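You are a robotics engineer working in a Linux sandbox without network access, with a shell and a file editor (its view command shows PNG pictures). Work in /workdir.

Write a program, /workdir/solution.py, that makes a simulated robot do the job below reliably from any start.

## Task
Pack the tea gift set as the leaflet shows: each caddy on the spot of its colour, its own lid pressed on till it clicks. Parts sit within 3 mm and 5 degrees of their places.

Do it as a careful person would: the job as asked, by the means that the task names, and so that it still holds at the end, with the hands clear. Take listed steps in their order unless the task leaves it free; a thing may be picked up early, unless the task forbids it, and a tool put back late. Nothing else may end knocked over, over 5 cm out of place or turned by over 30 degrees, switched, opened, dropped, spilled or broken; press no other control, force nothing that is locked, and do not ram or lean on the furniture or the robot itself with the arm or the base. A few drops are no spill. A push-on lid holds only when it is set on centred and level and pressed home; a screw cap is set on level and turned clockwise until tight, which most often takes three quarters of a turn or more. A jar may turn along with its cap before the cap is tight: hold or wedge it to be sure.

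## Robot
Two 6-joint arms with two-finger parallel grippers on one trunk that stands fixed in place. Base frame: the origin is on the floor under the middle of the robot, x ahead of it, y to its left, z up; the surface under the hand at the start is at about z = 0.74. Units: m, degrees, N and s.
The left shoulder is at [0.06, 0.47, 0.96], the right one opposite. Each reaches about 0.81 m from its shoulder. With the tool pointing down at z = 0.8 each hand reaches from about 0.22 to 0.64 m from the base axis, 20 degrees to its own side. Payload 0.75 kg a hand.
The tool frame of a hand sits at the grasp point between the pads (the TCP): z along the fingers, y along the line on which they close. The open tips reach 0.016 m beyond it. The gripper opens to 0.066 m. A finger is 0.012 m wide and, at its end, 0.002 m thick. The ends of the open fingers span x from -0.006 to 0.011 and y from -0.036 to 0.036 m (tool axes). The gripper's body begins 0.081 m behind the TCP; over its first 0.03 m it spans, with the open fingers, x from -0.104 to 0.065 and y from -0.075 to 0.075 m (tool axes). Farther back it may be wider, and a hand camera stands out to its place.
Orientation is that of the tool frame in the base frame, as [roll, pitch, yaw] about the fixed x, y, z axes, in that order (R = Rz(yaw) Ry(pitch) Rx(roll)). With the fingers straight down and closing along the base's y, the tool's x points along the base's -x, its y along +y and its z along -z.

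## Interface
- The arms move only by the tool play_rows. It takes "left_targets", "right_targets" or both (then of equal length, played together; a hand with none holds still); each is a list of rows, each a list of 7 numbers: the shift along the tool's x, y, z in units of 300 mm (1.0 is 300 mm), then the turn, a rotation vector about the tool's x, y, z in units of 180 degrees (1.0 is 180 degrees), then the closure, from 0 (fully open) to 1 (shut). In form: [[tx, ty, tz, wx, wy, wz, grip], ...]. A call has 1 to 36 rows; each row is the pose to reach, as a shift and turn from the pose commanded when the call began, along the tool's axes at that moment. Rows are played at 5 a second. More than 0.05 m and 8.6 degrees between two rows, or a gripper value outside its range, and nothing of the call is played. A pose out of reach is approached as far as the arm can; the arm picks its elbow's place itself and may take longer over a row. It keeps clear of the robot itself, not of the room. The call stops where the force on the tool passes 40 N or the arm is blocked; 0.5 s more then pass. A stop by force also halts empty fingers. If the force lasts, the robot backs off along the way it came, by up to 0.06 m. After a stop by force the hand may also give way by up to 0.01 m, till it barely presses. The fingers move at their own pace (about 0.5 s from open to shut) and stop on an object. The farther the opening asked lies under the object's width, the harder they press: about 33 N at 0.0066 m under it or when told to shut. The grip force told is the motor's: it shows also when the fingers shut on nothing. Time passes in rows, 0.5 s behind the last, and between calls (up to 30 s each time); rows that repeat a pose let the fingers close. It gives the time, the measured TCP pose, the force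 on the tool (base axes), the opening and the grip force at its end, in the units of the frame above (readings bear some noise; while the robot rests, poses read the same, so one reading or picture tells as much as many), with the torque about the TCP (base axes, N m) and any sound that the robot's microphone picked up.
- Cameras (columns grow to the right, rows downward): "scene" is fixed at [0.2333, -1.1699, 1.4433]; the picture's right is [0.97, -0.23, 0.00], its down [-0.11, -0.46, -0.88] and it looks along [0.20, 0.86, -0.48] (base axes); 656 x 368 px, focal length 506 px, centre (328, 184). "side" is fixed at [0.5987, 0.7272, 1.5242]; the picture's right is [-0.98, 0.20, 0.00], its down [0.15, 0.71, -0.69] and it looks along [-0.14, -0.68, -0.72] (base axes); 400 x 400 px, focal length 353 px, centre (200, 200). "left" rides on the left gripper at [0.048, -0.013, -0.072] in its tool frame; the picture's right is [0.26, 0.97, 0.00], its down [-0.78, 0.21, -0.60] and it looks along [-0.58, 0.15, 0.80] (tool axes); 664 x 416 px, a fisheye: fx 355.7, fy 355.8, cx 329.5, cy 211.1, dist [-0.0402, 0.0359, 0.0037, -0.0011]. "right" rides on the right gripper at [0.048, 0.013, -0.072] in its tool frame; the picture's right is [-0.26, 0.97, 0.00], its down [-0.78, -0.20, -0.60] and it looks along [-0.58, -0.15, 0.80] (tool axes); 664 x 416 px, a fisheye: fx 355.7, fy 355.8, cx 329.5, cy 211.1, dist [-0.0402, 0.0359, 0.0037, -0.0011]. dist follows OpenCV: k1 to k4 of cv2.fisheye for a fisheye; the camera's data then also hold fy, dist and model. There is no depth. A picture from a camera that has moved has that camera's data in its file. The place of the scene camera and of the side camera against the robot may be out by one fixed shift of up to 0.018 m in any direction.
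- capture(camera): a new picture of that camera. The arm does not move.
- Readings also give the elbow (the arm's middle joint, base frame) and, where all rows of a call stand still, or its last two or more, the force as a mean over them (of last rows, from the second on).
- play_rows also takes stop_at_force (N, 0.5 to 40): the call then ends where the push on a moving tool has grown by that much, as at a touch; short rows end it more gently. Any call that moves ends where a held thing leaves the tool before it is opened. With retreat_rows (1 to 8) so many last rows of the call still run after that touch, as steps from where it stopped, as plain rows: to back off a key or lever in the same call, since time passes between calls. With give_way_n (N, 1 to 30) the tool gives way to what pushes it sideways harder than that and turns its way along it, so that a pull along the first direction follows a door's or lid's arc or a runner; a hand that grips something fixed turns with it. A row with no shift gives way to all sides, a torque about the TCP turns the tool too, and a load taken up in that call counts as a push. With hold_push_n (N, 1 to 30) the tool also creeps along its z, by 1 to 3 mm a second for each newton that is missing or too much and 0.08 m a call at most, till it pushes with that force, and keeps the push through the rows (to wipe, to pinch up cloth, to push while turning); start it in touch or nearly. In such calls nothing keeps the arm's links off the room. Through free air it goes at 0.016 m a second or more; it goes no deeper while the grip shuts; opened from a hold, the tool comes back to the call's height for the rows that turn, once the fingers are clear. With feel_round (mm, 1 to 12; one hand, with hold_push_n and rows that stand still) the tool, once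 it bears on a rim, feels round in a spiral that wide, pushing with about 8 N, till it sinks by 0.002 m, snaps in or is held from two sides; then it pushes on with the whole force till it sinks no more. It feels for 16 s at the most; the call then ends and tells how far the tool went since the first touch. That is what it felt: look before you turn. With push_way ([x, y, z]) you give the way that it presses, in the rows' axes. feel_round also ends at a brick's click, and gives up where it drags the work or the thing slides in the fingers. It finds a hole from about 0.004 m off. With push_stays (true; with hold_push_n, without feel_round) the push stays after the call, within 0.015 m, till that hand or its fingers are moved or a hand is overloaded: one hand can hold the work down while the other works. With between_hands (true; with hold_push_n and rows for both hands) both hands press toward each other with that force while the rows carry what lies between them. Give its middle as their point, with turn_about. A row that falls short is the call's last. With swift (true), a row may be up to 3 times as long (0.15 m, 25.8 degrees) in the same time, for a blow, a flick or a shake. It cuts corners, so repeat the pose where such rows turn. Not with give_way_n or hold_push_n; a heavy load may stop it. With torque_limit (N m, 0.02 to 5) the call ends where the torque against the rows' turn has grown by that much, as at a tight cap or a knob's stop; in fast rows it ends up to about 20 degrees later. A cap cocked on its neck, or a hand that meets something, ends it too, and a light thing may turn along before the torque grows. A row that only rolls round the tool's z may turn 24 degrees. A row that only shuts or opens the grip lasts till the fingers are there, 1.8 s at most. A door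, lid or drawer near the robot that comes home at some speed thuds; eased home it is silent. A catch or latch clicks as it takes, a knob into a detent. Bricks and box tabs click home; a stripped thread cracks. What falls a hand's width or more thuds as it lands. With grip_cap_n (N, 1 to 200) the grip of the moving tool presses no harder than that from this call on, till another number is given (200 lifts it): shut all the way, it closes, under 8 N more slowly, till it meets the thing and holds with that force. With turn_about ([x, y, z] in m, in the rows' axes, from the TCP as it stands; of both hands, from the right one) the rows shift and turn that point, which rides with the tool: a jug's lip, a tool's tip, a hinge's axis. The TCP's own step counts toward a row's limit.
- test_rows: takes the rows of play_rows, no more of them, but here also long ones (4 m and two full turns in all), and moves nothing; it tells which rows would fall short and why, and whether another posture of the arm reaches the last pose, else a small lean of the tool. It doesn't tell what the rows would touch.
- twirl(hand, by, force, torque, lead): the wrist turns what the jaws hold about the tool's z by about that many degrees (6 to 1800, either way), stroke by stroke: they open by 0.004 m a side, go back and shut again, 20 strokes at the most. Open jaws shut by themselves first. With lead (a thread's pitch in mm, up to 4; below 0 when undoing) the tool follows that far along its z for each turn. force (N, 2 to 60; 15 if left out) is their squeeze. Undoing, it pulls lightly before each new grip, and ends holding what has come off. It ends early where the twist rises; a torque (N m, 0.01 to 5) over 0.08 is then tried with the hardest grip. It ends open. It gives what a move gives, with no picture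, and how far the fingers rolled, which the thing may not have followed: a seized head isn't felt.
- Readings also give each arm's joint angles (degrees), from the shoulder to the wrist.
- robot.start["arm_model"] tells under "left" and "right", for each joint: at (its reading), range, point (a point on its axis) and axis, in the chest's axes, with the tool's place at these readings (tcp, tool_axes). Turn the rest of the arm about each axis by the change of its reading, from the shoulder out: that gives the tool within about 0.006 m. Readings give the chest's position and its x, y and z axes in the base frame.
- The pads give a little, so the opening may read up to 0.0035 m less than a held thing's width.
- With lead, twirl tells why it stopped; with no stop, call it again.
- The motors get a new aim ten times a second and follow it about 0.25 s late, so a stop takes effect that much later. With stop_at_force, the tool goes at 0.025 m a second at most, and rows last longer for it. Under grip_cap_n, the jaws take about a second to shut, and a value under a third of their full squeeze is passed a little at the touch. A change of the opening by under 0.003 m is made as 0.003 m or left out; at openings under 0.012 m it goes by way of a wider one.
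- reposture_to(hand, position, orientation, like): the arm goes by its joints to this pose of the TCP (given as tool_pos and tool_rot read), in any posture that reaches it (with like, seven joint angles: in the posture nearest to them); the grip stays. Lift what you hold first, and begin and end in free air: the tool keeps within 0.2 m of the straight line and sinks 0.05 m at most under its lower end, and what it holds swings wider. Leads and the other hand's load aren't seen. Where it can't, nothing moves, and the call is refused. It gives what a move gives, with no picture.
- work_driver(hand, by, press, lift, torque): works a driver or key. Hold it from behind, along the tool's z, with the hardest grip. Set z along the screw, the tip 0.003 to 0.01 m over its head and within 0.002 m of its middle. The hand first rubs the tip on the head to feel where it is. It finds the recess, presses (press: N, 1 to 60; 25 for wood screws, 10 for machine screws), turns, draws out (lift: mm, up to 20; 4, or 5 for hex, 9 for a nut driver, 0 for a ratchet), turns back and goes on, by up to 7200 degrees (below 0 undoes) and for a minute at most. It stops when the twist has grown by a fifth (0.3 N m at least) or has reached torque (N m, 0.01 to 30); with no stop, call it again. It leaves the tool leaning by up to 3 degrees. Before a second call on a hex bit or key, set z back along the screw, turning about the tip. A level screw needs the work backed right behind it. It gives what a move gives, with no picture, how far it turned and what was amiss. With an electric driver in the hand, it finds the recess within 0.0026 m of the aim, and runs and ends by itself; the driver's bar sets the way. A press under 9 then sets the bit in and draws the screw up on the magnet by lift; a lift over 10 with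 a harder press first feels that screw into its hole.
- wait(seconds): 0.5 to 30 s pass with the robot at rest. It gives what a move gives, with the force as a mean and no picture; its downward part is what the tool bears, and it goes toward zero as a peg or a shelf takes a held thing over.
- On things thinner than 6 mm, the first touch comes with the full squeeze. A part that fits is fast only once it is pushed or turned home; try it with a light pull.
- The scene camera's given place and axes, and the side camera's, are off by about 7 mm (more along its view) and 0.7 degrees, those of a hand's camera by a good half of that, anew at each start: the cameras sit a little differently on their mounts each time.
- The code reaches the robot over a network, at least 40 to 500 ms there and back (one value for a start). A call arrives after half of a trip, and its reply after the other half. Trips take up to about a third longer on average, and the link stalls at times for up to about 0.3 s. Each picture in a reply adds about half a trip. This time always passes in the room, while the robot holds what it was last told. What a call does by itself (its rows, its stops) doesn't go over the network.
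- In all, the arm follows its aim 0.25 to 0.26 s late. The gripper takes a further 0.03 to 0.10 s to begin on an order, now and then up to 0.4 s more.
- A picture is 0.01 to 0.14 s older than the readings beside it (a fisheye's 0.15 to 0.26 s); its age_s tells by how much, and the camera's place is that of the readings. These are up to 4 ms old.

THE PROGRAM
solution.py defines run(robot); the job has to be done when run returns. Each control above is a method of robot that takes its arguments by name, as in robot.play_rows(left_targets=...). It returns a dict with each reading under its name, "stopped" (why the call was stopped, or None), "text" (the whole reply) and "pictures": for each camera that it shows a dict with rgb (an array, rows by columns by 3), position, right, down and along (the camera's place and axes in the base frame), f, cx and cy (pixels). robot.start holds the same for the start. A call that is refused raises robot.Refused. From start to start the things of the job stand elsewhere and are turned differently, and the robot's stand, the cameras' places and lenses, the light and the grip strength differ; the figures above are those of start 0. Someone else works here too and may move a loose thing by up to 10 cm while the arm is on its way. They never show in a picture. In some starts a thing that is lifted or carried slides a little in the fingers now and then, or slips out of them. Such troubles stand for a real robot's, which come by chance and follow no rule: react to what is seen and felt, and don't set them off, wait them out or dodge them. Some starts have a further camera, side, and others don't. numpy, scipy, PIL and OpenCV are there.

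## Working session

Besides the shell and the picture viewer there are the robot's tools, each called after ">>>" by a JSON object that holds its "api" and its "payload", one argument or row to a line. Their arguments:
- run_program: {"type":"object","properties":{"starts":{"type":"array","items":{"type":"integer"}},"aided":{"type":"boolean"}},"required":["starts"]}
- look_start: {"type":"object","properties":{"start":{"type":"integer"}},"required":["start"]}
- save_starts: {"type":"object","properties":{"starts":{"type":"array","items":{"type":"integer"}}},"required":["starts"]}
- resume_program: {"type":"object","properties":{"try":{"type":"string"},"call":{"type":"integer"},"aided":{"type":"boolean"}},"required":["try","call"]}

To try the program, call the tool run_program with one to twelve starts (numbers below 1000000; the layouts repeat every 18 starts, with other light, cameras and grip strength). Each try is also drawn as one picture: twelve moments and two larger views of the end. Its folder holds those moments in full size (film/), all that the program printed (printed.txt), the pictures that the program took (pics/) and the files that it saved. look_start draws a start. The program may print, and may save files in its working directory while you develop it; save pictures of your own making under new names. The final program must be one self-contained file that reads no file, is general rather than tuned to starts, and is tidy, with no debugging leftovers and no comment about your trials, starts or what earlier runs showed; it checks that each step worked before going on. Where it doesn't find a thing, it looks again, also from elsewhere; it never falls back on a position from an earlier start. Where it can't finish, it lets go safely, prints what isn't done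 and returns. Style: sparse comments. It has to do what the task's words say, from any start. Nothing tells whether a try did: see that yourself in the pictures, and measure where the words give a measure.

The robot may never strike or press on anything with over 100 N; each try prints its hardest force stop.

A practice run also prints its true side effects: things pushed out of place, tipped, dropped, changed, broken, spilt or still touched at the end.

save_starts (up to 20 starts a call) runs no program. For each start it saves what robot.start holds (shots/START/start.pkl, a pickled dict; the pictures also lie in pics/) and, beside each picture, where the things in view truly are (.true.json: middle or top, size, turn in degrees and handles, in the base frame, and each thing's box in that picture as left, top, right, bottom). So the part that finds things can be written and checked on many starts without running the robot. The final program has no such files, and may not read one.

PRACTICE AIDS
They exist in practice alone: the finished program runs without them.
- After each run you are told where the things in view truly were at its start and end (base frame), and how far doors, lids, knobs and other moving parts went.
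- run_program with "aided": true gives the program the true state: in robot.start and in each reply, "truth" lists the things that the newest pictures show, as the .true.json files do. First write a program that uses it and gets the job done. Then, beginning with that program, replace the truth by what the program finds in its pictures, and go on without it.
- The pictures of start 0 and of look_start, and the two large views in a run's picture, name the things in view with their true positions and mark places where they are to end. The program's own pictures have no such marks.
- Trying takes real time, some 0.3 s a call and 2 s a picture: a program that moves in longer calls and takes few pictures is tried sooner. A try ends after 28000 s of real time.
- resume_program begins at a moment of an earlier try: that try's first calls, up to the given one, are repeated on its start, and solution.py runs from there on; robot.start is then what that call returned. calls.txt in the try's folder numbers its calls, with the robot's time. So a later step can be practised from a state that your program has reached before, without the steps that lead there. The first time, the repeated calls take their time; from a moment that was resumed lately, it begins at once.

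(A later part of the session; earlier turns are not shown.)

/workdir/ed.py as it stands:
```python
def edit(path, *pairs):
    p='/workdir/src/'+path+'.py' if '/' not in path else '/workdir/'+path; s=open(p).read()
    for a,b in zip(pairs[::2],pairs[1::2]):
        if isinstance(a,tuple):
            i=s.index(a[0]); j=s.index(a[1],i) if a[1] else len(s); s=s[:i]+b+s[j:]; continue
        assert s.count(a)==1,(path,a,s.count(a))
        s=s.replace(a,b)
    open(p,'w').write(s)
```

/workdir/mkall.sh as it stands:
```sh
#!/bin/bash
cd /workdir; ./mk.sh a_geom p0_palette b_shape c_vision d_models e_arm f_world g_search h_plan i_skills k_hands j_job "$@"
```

```bash
cd /workdir && cat src/a_geom.py src/p0_palette.py src/d_models.py; cat mk.sh
```

```text
"""Packs the tea gift set: dividers, caddies, lids, cups, cover."""
import collections
import contextlib
import copy
import itertools
import math

import cv2
import numpy as np
from scipy.spatial.transform import Rotation

MM = 0.001
DEG = math.pi / 180
TABLE_Z = 0.740
MAT_Z = 0.749
UP = np.array([0.0, 0.0, 1.0])


# ---------------------------------------------------------------- geometry

def rot(vector):
    return cv2.Rodrigues(np.array(vector, float))[0]


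def rot_x(degrees):
    return rot([degrees * DEG, 0, 0])


def rot_y(degrees):
    return rot([0, degrees * DEG, 0])


def rot_z(degrees):
    return rot([0, 0, degrees * DEG])


def rotvec(R):
    return Rotation.from_matrix(R).as_rotvec()


def pose(position=(0, 0, 0), R=None):
    T = np.eye(4)
    T[:3, 3] = position
    if R is not None:
        T[:3, :3] = R
    return T


def inv(T):
    return pose(-T[:3, :3].T @ T[:3, 3], T[:3, :3].T)


def apply(T, points):
    return np.asarray(points, float) @ T[:3, :3].T + T[:3, 3]


def shifted(T, shift):
    return pose(T[:3, 3] + shift, T[:3, :3])


def nudged(T, step):
    """T after a shift and a turn about its own origin, both in the parent's axes."""
    return pose(T[:3, 3] + step[:3], rot(step[3:]) @ T[:3, :3])


def gap(A, B):
    """The step that nudges B onto A."""
    return np.concatenate([A[:3, 3] - B[:3, 3], rotvec(A[:3, :3] @ B[:3, :3].T)])


def unit(v):
    v = np.asarray(v, float)
    return v / np.maximum(np.linalg.norm(v, axis=-1, keepdims=True), 1e-12)


def norm(v):
    return float(np.linalg.norm(v))


def angle(a, b):
    return math.acos(np.clip(unit(a) @ unit(b), -1, 1)) / DEG


def heading(v):
    return math.atan2(v[1], v[0]) / DEG


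def swing(a, b):
    """The smallest rotation that takes direction a to direction b."""
    axis = np.cross(a, b)
    if norm(axis) < 1e-9:
        axis = np.cross(a, [0.6, 0.8, 0.1])
    return rot(unit(axis) * angle(a, b) * DEG)


def spread(x, y, z, roll, pitch, yaw):
    """A pose covariance from deviations in millimetres and degrees."""
    return np.diag(np.square([x * MM, y * MM, z * MM, roll * DEG, pitch * DEG, yaw * DEG]))


def carrying(lever):
    """Turns a small step of a body into that of a point which it carries at the lever's end."""
    return np.block([[np.eye(3), np.cross(np.eye(3), lever).T], [np.zeros((3, 3)), np.eye(3)]])


# Usual colour of each surface, and how far its three tones may stray.
PALETTE = {
    "any": (90, 90, 90, 9.0, 9.0, 9.0),
    "hidden": (30, 30, 30, 9.0, 9.0, 9.0),
    "finger": (28, 27, 25, 0.35, 0.08, 0.11),
    "mat": (101, 104, 102, 0.28, 0.06, 0.07),
    "table": (127, 95, 58, 0.30, 0.08, 0.16),
    "holder": (79, 65, 47, 0.38, 0.08, 0.10),
    "cream": (170, 158, 133, 0.32, 0.06, 0.08),
    "gold": (114, 86, 37, 0.35, 0.08, 0.17),
    "red": (77, 28, 27, 0.45, 0.23, 0.14),
    "green": (35, 72, 46, 0.30, 0.19, 0.11),
    "blue": (33, 56, 98, 0.30, 0.16, 0.21),
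    "orange": (152, 78, 34, 0.28, 0.10, 0.23),
    "black": (29, 28, 29, 0.35, 0.07, 0.09),
    "label": (125, 118, 100, 0.30, 0.09, 0.11),
    "tin": (90, 86, 79, 0.38, 0.10, 0.16),
    "lining": (45, 45, 42, 0.50, 0.10, 0.14),
    "tea": (34, 39, 24, 0.35, 0.08, 0.14),
    "china": (124, 126, 122, 0.30, 0.05, 0.08),
    "rim": (166, 168, 169, 0.25, 0.05, 0.07),
    "bowl": (80, 83, 80, 0.32, 0.05, 0.07),
    "stripe": (64, 74, 96, 0.35, 0.11, 0.19),
}
COLOURS = ("green", "blue", "orange", "black")
MIXTURES = {"spot": COLOURS, "mouth": ("lining", "tea"), **{colour + " side": (colour, "label") for colour in COLOURS}}


# ---------------------------------------------------------------- the parts of the set

PITCH = 66
FLOOR = 8
ROW = 33


class Kind:
    """What a thing is: its family and colour, its shape in its own frame and its weight in newtons."""

    def __init__(self, family, shape, weight=0.0, colour=""):
        self.family, self.shape, self.weight, self.colour = family, shape, weight, colour
        self.name = f"{colour} {family}".strip()
        self.round = family in ("caddy", "lid", "cup")
        self.height = shape.high[2]


def finger_shape(sign):
    shape = Shape().prism([(-1.2, 0, 16.75), (8.8, 0, 16.75), (8.8, sign * 1.65, 16.75), (-1.2, sign * 1.65, 16.75)],
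                          [(-15.8, sign * 4, -25), (17.3, sign * 4, -25), (17.3, sign * 19.5, -25),
                           (-15.8, sign * 19.5, -25)], "finger")
    near = [(-16.8, 3.5, -24), (17.8, 3.5, -24), (17.8, 20, -24), (-16.8, 20, -24)]
    far = [(-24, 3.5, -75), (31, 3.5, -75), (31, 25, -75), (-24, 25, -75)]
    shape.prism(np.multiply(near, [1, sign, 1]), np.multiply(far, [1, sign, 1]), "hidden", edges=False)
    knuckle = [(20, -39), (26, -44), (30.5, -51), (31.5, -57), (28, -64), (20, -64)]
    return shape.prism([(x, sign * 3.5, z) for x, z in knuckle], [(x, sign * 25, z) for x, z in knuckle],
                       "hidden", edges=False).done(2)


def palm_shape():
    shape = Shape().box((-30, 30), (-75, 75), (-115, -78), "hidden").box((-32, 32), (-32, 32), (-230, -115), "hidden")
    camera = [(56, -66), (68, -82), (52, -94), (40, -78)]
    shape.prism([(x, -26, z) for x, z in camera], [(x, 26, z) for x, z in camera], "hidden")
    return shape.box((-104, -45), (-26, 26), (-160, -105), "hidden").done(12)


def tray_shape(colours):
    shape = Shape().box((-75.8, 75.8), (-141.9, 141.9), (0, 7.9), "red")
    shape.box((-66.2, 66.2), (-132.2, 132.2), (7.9, FLOOR), "cream")
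    profile = [(66.2, 132.2, 7.9), (70.2, 136.3, 7.9), (70.2, 136.3, 36.6), (67.6, 133.7, 39.6), (66.2, 132.2, 39.6)]
    for s in (-1, 1):
        shape.prism([(s * x, -y, z) for x, y, z in profile], [(s * x, y, z) for x, y, z in profile], "gold")
        shape.prism([(-x, s * y, z) for x, y, z in profile], [(x, s * y, z) for x, y, z in profile], "gold")
        shape.box((-5.5, 5.5), (s * 127.7, s * 132.2), (FLOOR, 39.6), "hidden", edges=False)
        for y in (-PITCH, 0, PITCH):
            shape.box((s * 61.7, s * 66.2), (y - 5.5, y + 5.5), (FLOOR, 39.6), "hidden", edges=False)
    for k, colour in enumerate(colours):
        shape.cone((FLOOR, FLOOR + 0.05), (22.5, 22.5), colour, at=(ROW, (1.5 - k) * PITCH), rims=(1,))
    return shape.done(6)


def divider_shape(length, notches, from_top):
    def plate(outline):
        shape.prism([(x, -1.5, z) for x, z in outline], [(x, 1.5, z) for x, z in outline], "red")

    shape, cuts = Shape(), [-length / 2, *(n + d for n in notches for d in (-2, 2)), length / 2]
    for a, b in zip(cuts[::2], cuts[1::2]):
        sides = []
        for x, inward in ((a, 1), (b, -1)):
            if x in (cuts[0], cuts[-1]):
                side = [(2.2, 0), (0, 3), (0, 31.7)]
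            else:
                side = [(0, 0), (0, 26), (1.8, 31.7)] if from_top else [(1.8, 0), (0, 5.7), (0, 31.7)]
            sides += [(x + inward * back, z) for back, z in side[::inward]]
        plate(sides)
    for n in notches:
        low, high = (0, 15) if from_top else (16.5, 31.7)
        plate([(n - 2, low), (n + 2, low), (n + 2, high), (n - 2, high)])
    return shape.done(2)


def holder_shape(length):
    xs = (-length / 2, length / 2)
    return Shape().box(xs, (2.7, 10), (0, 12), "holder").box(xs, (-10, -2.7), (0, 12), "holder").done(5)


def caddy_shape(colour, closed):
    shape = Shape().cone((0, 7), (23.8, 23.8), colour, rims=(0,)).cone((7, 38), (23.8, 23.8), colour + " side", rims=())
    if closed:
        return shape.cone((38, 60.5), (23.8, 23.8), colour, rims=(1,)).cone((60.5, 61.4), (23.8, 23.2), colour).done(3)
    shape.cone((38, 47.5), (23.8, 23.8), colour, rims=(1,)).cone((47.5, 55), (22, 22), "tin", rims=(0,))
    return shape.cone((55, 57.2), (22, 20.3), "tin", top="mouth", rims=(1,)).done(3)


def lid_shape(colour):
    return Shape().cone((0, 13), (23.8, 23.8), colour).cone((13, 13.9), (23.8, 23.2), colour, rims=(1,)).done(3)


def cup_shape():
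    shape = Shape().cone((0, 3), (15.9, 16.5), "china").cone((3, 13.1), (16.5, 23.1), "china", rims=(1,))
    shape.cone((13.1, 37.4), (23.1, 24.4), "china", rims=(1,)).cone((37.4, 40.5), (24.4, 24.6), "stripe", rims=(1,))
    shape.cone((40.5, 46.8), (24.6, 25), "china", top="rim", rims=(1,))
    return shape.cone((46.8, 46.85), (22, 22), "bowl", rims=(1,)).done(3)


def cover_shape():
    shape = Shape().box((-140.1, 140.1), (-74.1, 74.1), (0, 69), "red")
    for s in (-1, 1):
        shape.box((-127.3, 127.3), (s * 12, s * 61.2), (69, 69.05), "any")
    turn = (np.arange(8) + 0.5) * np.pi / 4
    u, v = 6.2 * np.cos(turn), 6.2 * np.sin(turn)
    rings = [np.column_stack([x + u * math.cos(tilt * DEG), v, z + u * math.sin(tilt * DEG)])
             for x, z, tilt in ((44.3, 69, 0), (44.3, 85.5, 0), (40, 96, 45), (29.5, 100.3, 90))]
    rings += [ring * [-1, 1, 1] for ring in rings[::-1]]
    for near, far in zip(rings, rings[1:]):
        shape.prism(near, far, "gold")
    return shape.done(6)


FINGERS = {sign: finger_shape(sign) for sign in (-1, 1)}
PALM = palm_shape()
FOREARM = Shape().cone((-50, 340), (50, 50), "hidden").done(12)
TABLE = Kind("table", Shape().box((-205, 500), (-580, 1200), (-39, -9), "table", edges=False).done(12))
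LEAFLET = Kind("leaflet", Shape().prism([(205, -330, -9), (480, -330, -9), (480, -330, 450), (350, -330, 450)],
                                        [(205, 170, -9), (480, 170, -9), (480, 170, 450), (350, 170, 450)],
                                        "any", edges=False).done(12))
PLATFORM = Kind("platform", Shape().box((-200, 175), (-700, 700), (500, 840), "any", edges=False).done(12))
UNSEEN = Kind("unseen", Shape().box((250, 900), (-800, 800), (700, 860), "any", edges=False).done(12))
MAT = Kind("mat", Shape().box((-180, 180), (-450, 450), (-9, 0), "table", "mat").done(12))
TRAY = Kind("tray", tray_shape(["spot"] * 4))
LONG = Kind("long divider", divider_shape(263, (-PITCH, 0, PITCH), True), 0.2)
SHORT = Kind("short divider", divider_shape(130.6, (0,), False), 0.1)
HOLDERS = {LONG: Kind("holder", holder_shape(160)), SHORT: Kind("holder", holder_shape(80))}
CADDIES = {colour: Kind("caddy", caddy_shape(colour, False), 0.6, colour) for colour in COLOURS}
CLOSED = {colour: Kind("caddy", caddy_shape(colour, True), 0.7, colour) for colour in COLOURS}
LIDS = {colour: Kind("lid", lid_shape(colour), 0.1, colour) for colour in COLOURS}
CUP = Kind("cup", cup_shape(), 0.5)
COVER = Kind("cover", cover_shape(), 1.5)
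#!/bin/bash
# usage: mk.sh parts... (names in src/ or paths) -> solution.py
cd /workdir; : > solution.py
for p in "$@"; do if [ -f src/$p.py ]; then cat src/$p.py >> solution.py; else cat $p >> solution.py; fi; done
python -c "import ast;ast.parse(open('/workdir/solution.py').read())" && wc -l solution.py
```

```bash
cd /workdir && cat src/g_search.py; grep -n '"""\|#' src/b_shape.py
```

```text
# ---------------------------------------------------------------- finding things

ROOM = np.array([(0.26, -0.68), (0.84, 0.62)])


def lattice(low, high, step):
    return np.stack(np.meshgrid(*(np.arange(a, b, step) for a, b in zip(low, high))), -1).reshape(-1, 2)


def spatial(places, z=0.0):
    return np.column_stack([places, np.full(len(places), z)])


def overhang(mat, places):
    """How far places lie outside the mat, and the outward direction."""
    local = (places - mat.T[:2, 3]) @ mat.T[:2, :2]
    outside = (local - np.clip(local, MAT.shape.low[:2], MAT.shape.high[:2])) @ mat.T[:2, :2].T
    return np.linalg.norm(outside, axis=-1), unit(outside)


def level_poses(places, yaws, z=MAT_Z):
    poses = np.repeat([pose(R=rot_z(yaw)) for yaw in yaws], len(places), 0)
    poses[:, :2, 3], poses[:, 2, 3] = np.tile(places, (len(yaws), 1)), z
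    return poses


def over_tray(tray, places):
    return np.all(np.abs((places - tray.T[:2, 3]) @ tray.T[:2, :2]) < [0.068, 0.134], -1)


def ground(world, places):
    """The height of the table, the mat or the tray's floor."""
    return np.where(overhang(world.mat, places)[0] > 0, TABLE_Z, MAT_Z + FLOOR * MM * over_tray(world.tray, places))


def standing_poses(kind, world, places):
    """Round things on their foot: level, or leaning over the mat's edge."""
    out, direction = overhang(world.mat, places)
    foot = kind.shape.cones[0, 4]
    leaning = (out > 0) & (out < foot)
    tilt = leaning * np.arcsin((MAT_Z - TABLE_Z) / (foot + out))
    poses = level_poses(places, [0], np.where(leaning, MAT_Z - out * np.tan(tilt), ground(world, places)))
    poses[:, :3, :3] = Rotation.from_rotvec(np.cross(UP, spatial(direction)) * tilt[:, None]).as_matrix()
    return poses


def lying_poses(kind, world, places):
    lying = pose(R=rot_y(87 if kind is CUP else 90)) @ pose(-kind.shape.middle)
    yaws = range(0, 360, 20)
    return level_poses(places, yaws, np.tile(ground(world, places), len(yaws)) + 23.7 * MM) @ lying


def tilt_of(T):
    return angle(T[:3, 2], UP)


def aligned(kind, target, T):
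    """The pose that looks the same as target and is nearest to T."""
    if kind.round:
        return pose(target[:3, 3], swing(T[:3, 2], target[:3, 2]) @ T[:3, :3])
    return target if target[:3, 0] @ T[:3, 0] > 0 else target @ pose(R=rot_z(180))


def upturned(kind, T):
    return T @ pose(kind.shape.middle, rot_x(180)) @ pose(-kind.shape.middle)


def can_rest(kind, T):
    """No fall leaves a divider standing on its head."""
    return kind.round or tilt_of(T) < 160


def rest_spread(world, kind, T, across):
    """How uncertain a resting pose is; a thing that stands on flat ground can only be off along it."""
    edge = overhang(world.mat, T[:2, 3] + 0.018 * DIRECTIONS[44:56, :2])[0] if kind.round else np.zeros(1)
    if edge.max() > 0 and edge.min() < 0.013 and tilt_of(T) < 45:
        return spread(across, across, 2.5, 7, 7, 1)
    if tilt_of(T) > 2.5 or (kind is not TRAY and T[2, 3] > ground(world, T[:2, 3]) + 2.5 * MM):
        return spread(across, across, 3, *[8 if kind.round else 4] * 3)
    return spread(across, across, 0.15, 0.1, 0.1, 1 if kind.round else across)


def candidates(world, kind, low, high):
    """Sets of poses in which the kind may rest within a rectangle, the likelier set first."""
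    if kind is TRAY or kind is COVER:
        yield level_poses(lattice(low, high, 0.014), range(-64, 65, 8) if kind is TRAY else range(0, 180, 8))
    elif not kind.round:
        places = lattice(low, high, 0.005)
        yield level_poses(places[overhang(world.mat, places)[0] == 0], range(0, 180, 10))
    else:
        yield standing_poses(kind, world, lattice(low, high, 0.005))
        if kind.family != "lid":
            yield lying_poses(kind, world, lattice(low, high, 0.009))


def tumbled_poses(kind, views, low, high):
    """Poses of any tilt and height that the views bear out, bred in niches so that they stay varied; the best first."""
    count, shape = int(5e5 * np.prod(high - low)), kind.shape
    middles = RANDOM.uniform((*low, TABLE_Z), (*high, MAT_Z + 0.065 + kind.height / 2), (count, 3))
    turns = Rotation.random(count, RANDOM)
    if kind is COVER:
        turns = Rotation.from_rotvec(turns.as_rotvec() * [0.15, 0.15, 1])
    for step in (12, 8, 6, 4, 3, 2, 0):
        poses = np.tile(np.eye(4), (len(middles), 1, 1))
        poses[:, :3, :3], poses[:, :3, 3] = turns.as_matrix(), middles - turns.apply(shape.middle)
        possible = (poses[:, 2, :3] @ shape.skin(1).T).min(1) + poses[:, 2, 3] > TABLE_Z - 4 * MM
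        possible &= (poses[:, 2, 2] > 0.85) | (kind is not COVER)
        order = np.argsort(np.where(possible, -agreement(views, shape, poses, 1 + step // 3, 400), 1))[:5000]
        niches = np.column_stack([np.round(middles[order] / 0.04), (poses[order, :3, 2] @ DIRECTIONS[::3].T).argmax(1)])
        best = order[np.sort(np.unique(niches, axis=0, return_index=True)[1])[:120]]
        steps = RANDOM.normal(size=(len(best) * 50, 6)) * np.tile(np.linspace(0, step, 50), len(best))[:, None]
        middles = middles[best.repeat(50)] + steps[:, :3] * MM
        turns = Rotation.from_rotvec(steps[:, 3:] * 2 * DEG) * turns[best.repeat(50)]
    return poses[best]


def sharpen(views, kind, T):
    """The best-fitting level pose in the close neighbourhood of T."""
    for step in (3 * MM, 1.2 * MM):
        near = level_poses(lattice((-2, -2), (3, 3), 1) * [2 * step, step], np.arange(-3, 4) * step * 500, 0)
        T = T @ near[agreement(views, kind.shape, T @ near).argmax()]
    return T


def taken(points, others):
    """Which points lie within other things."""
    inside = np.zeros(len(points), bool)
    for other in others:
        if other.kind not in (TABLE, MAT, TRAY, *HOLDERS.values()):
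            inside |= other.shape.distance(apply(inv(other.world), points)) < 6 * MM
    return inside


def lacks_holder(world, kind, T):
    """Whether a divider at T stands on the mat, as only a holder lets it, and no holder is known there."""
    standing = kind in HOLDERS and tilt_of(T) < 3 and abs(T[2, 3] - MAT_Z) < 3 * MM
    return standing and all(norm(holder.T[:3, 3] - T[:3, 3]) > 0.03 for holder in world.all("holder"))


def settle_in(world, kind, views, T):
    """Fits the kind to the views from near T; gives the share of its edges that they show, and the pose."""
    thing = Thing(kind, T if kind.round else sharpen(views, kind, T))
    showing = [view for view in views if view.shows(thing) and norm(view.eye - thing.centre) < 0.5]
    reach = min(22, 3 + 1.8 / min([norm(view.eye - thing.centre) for view in showing], default=1))
    bodies = [thing, Frame(pose(), thing, HOLDERS[kind].shape)] if lacks_holder(world, kind, T) else [thing]
    scene = bodies + world.standing()
    if kind is TRAY:
        # The tray is sought before the camera's tilt and height are known.
        edges, _ = fit(showing, [thing], {thing: 30}, [thing], spread(15, 15, 20, 5, 5, 5))
    else:
        edges, _ = fit(showing, scene, dict.fromkeys(bodies, reach), [thing], rest_spread(world, kind, thing.T, 4))
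    if kind.round and tilt_of(thing.T) < 45 and overhang(world.mat, thing.T[:2, 3])[0] > 0:
        thing.T = standing_poses(kind, world, thing.T[None, :2, 3])[0]
        edges, _ = fit(showing, scene, {thing: 5}, [thing], spread(2, 2, 1, 3, 3, 1))
    return sum(edge.matched(1.8) for edge in edges) / (sum(edge.expected for edge in edges) + 15), thing.T


def likeliest(kind, views, T):
    """The kind's colour variant that the views bear out best at T."""
    variants = next((kinds.values() for kinds in (CADDIES, CLOSED, LIDS) if kind in kinds.values()), [kind])
    return max(variants, key=lambda variant: agreement(views, variant.shape, T[None])[0])


def sightings(world, kind, views, count, low, high, tumbled=False):
    """Up to count poses within a rectangle at which both colours and edges show a thing of the kind, the best first."""
    found = []

    def try_out(T, handicap=0.0):
        share, T = settle_in(world, kind, views, T if can_rest(kind, T) else upturned(kind, T))
        colours = agreement(views, kind.shape, T[None])[0]
        if (colours > 0.05 or kind not in HOLDERS) and likeliest(kind, views, T) is kind:
            found.append((share + colours - handicap, share, T))

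    def enough(least):
        return sum(share > least for _, share, _ in found) >= count

    def vacant(poses):
        return poses[~taken(poses[:, :3, :3] @ kind.shape.middle + poses[:, :3, 3], world.standing())]

    for poses in map(vacant, candidates(world, kind, low, high)):
        if len(poses) > 5000:
            poses = poses[np.argsort(-agreement(views, kind.shape, poses, 6))[:4000]]
        middles, scores = poses[:, :3, :3] @ kind.shape.middle + poses[:, :3, 3], agreement(views, kind.shape, poses)
        for _ in range(2 * count + 2):
            if np.any(scores > 0.005) and not enough(0.8):
                best = scores.argmax()
                scores[np.linalg.norm(middles - middles[best], axis=1) < 0.03] = -1
                try_out(poses[best])
        if enough(0.72):
            break
    if tumbled and not enough(0.8):
        for T in vacant(tumbled_poses(kind, views, low, high))[:12]:
            try_out(T, 0.08)
    if tumbled and found and kind in HOLDERS:
        for shift, turned in itertools.product((0, -0.02, 0.02), (True, False)):
            T = max(found, key=lambda f: f[0])[2] @ pose([shift, 0, 0])
            try_out(upturned(kind, T) if turned else T, 0.08)
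    best = []
    for _, share, T in sorted(found, key=lambda f: -f[0]):
        apart = all(norm(apply(T, kind.shape.middle) - apply(other, kind.shape.middle)) > 0.03 for other in best)
        if apart and share > (0.45 if world.tray else 0.7):
            best.append(T)
    return best[:count]
3:# ---------------------------------------------------------------- solid models
10:    """A union of convex prisms and upright cone sections, given in millimetres."""
16:        """A solid between two matching polygons; cap is the far face's material."""
67:        """A lower bound of each point's distance from the solid."""
79:        """Points along all of the solid's edges."""
91:        """Surface points seen from direction k, small areas favoured; their materials; how much of the solid shows."""
106:        """Edge samples with tangents, including the cones' silhouettes as seen from eye."""
122:        """Distance to the first hit along each ray, and the material there."""
```

```bash
cd /workdir && export OMP_NUM_THREADS=1 && python - <<'EOF'
from ed import edit
edit('j_job','''        except Trouble as trouble:
            print("The hands may not be clear:", trouble)''','''        except Exception as trouble:
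            print("The hands may not be clear:", trouble)''')
EOF
./mkall.sh && python t77.py | head; grep -n -E "open\(|pickle|truth|\.save|imwrite|import os|print\(" solution.py; mkdir -p bak/src_p && cp src/*.py bak/src_p/ && cp solution.py bak/solution_clean_p.py; python -c "import solution; print('ok')"
```

```text
2535 solution.py
unused run
lines 2536 >120: 0 max 120
2525:            print("The hands may not be clear:", trouble)
2534:        print(f"Stopped: {trouble}. Not packed: {undone}.")
ok
```

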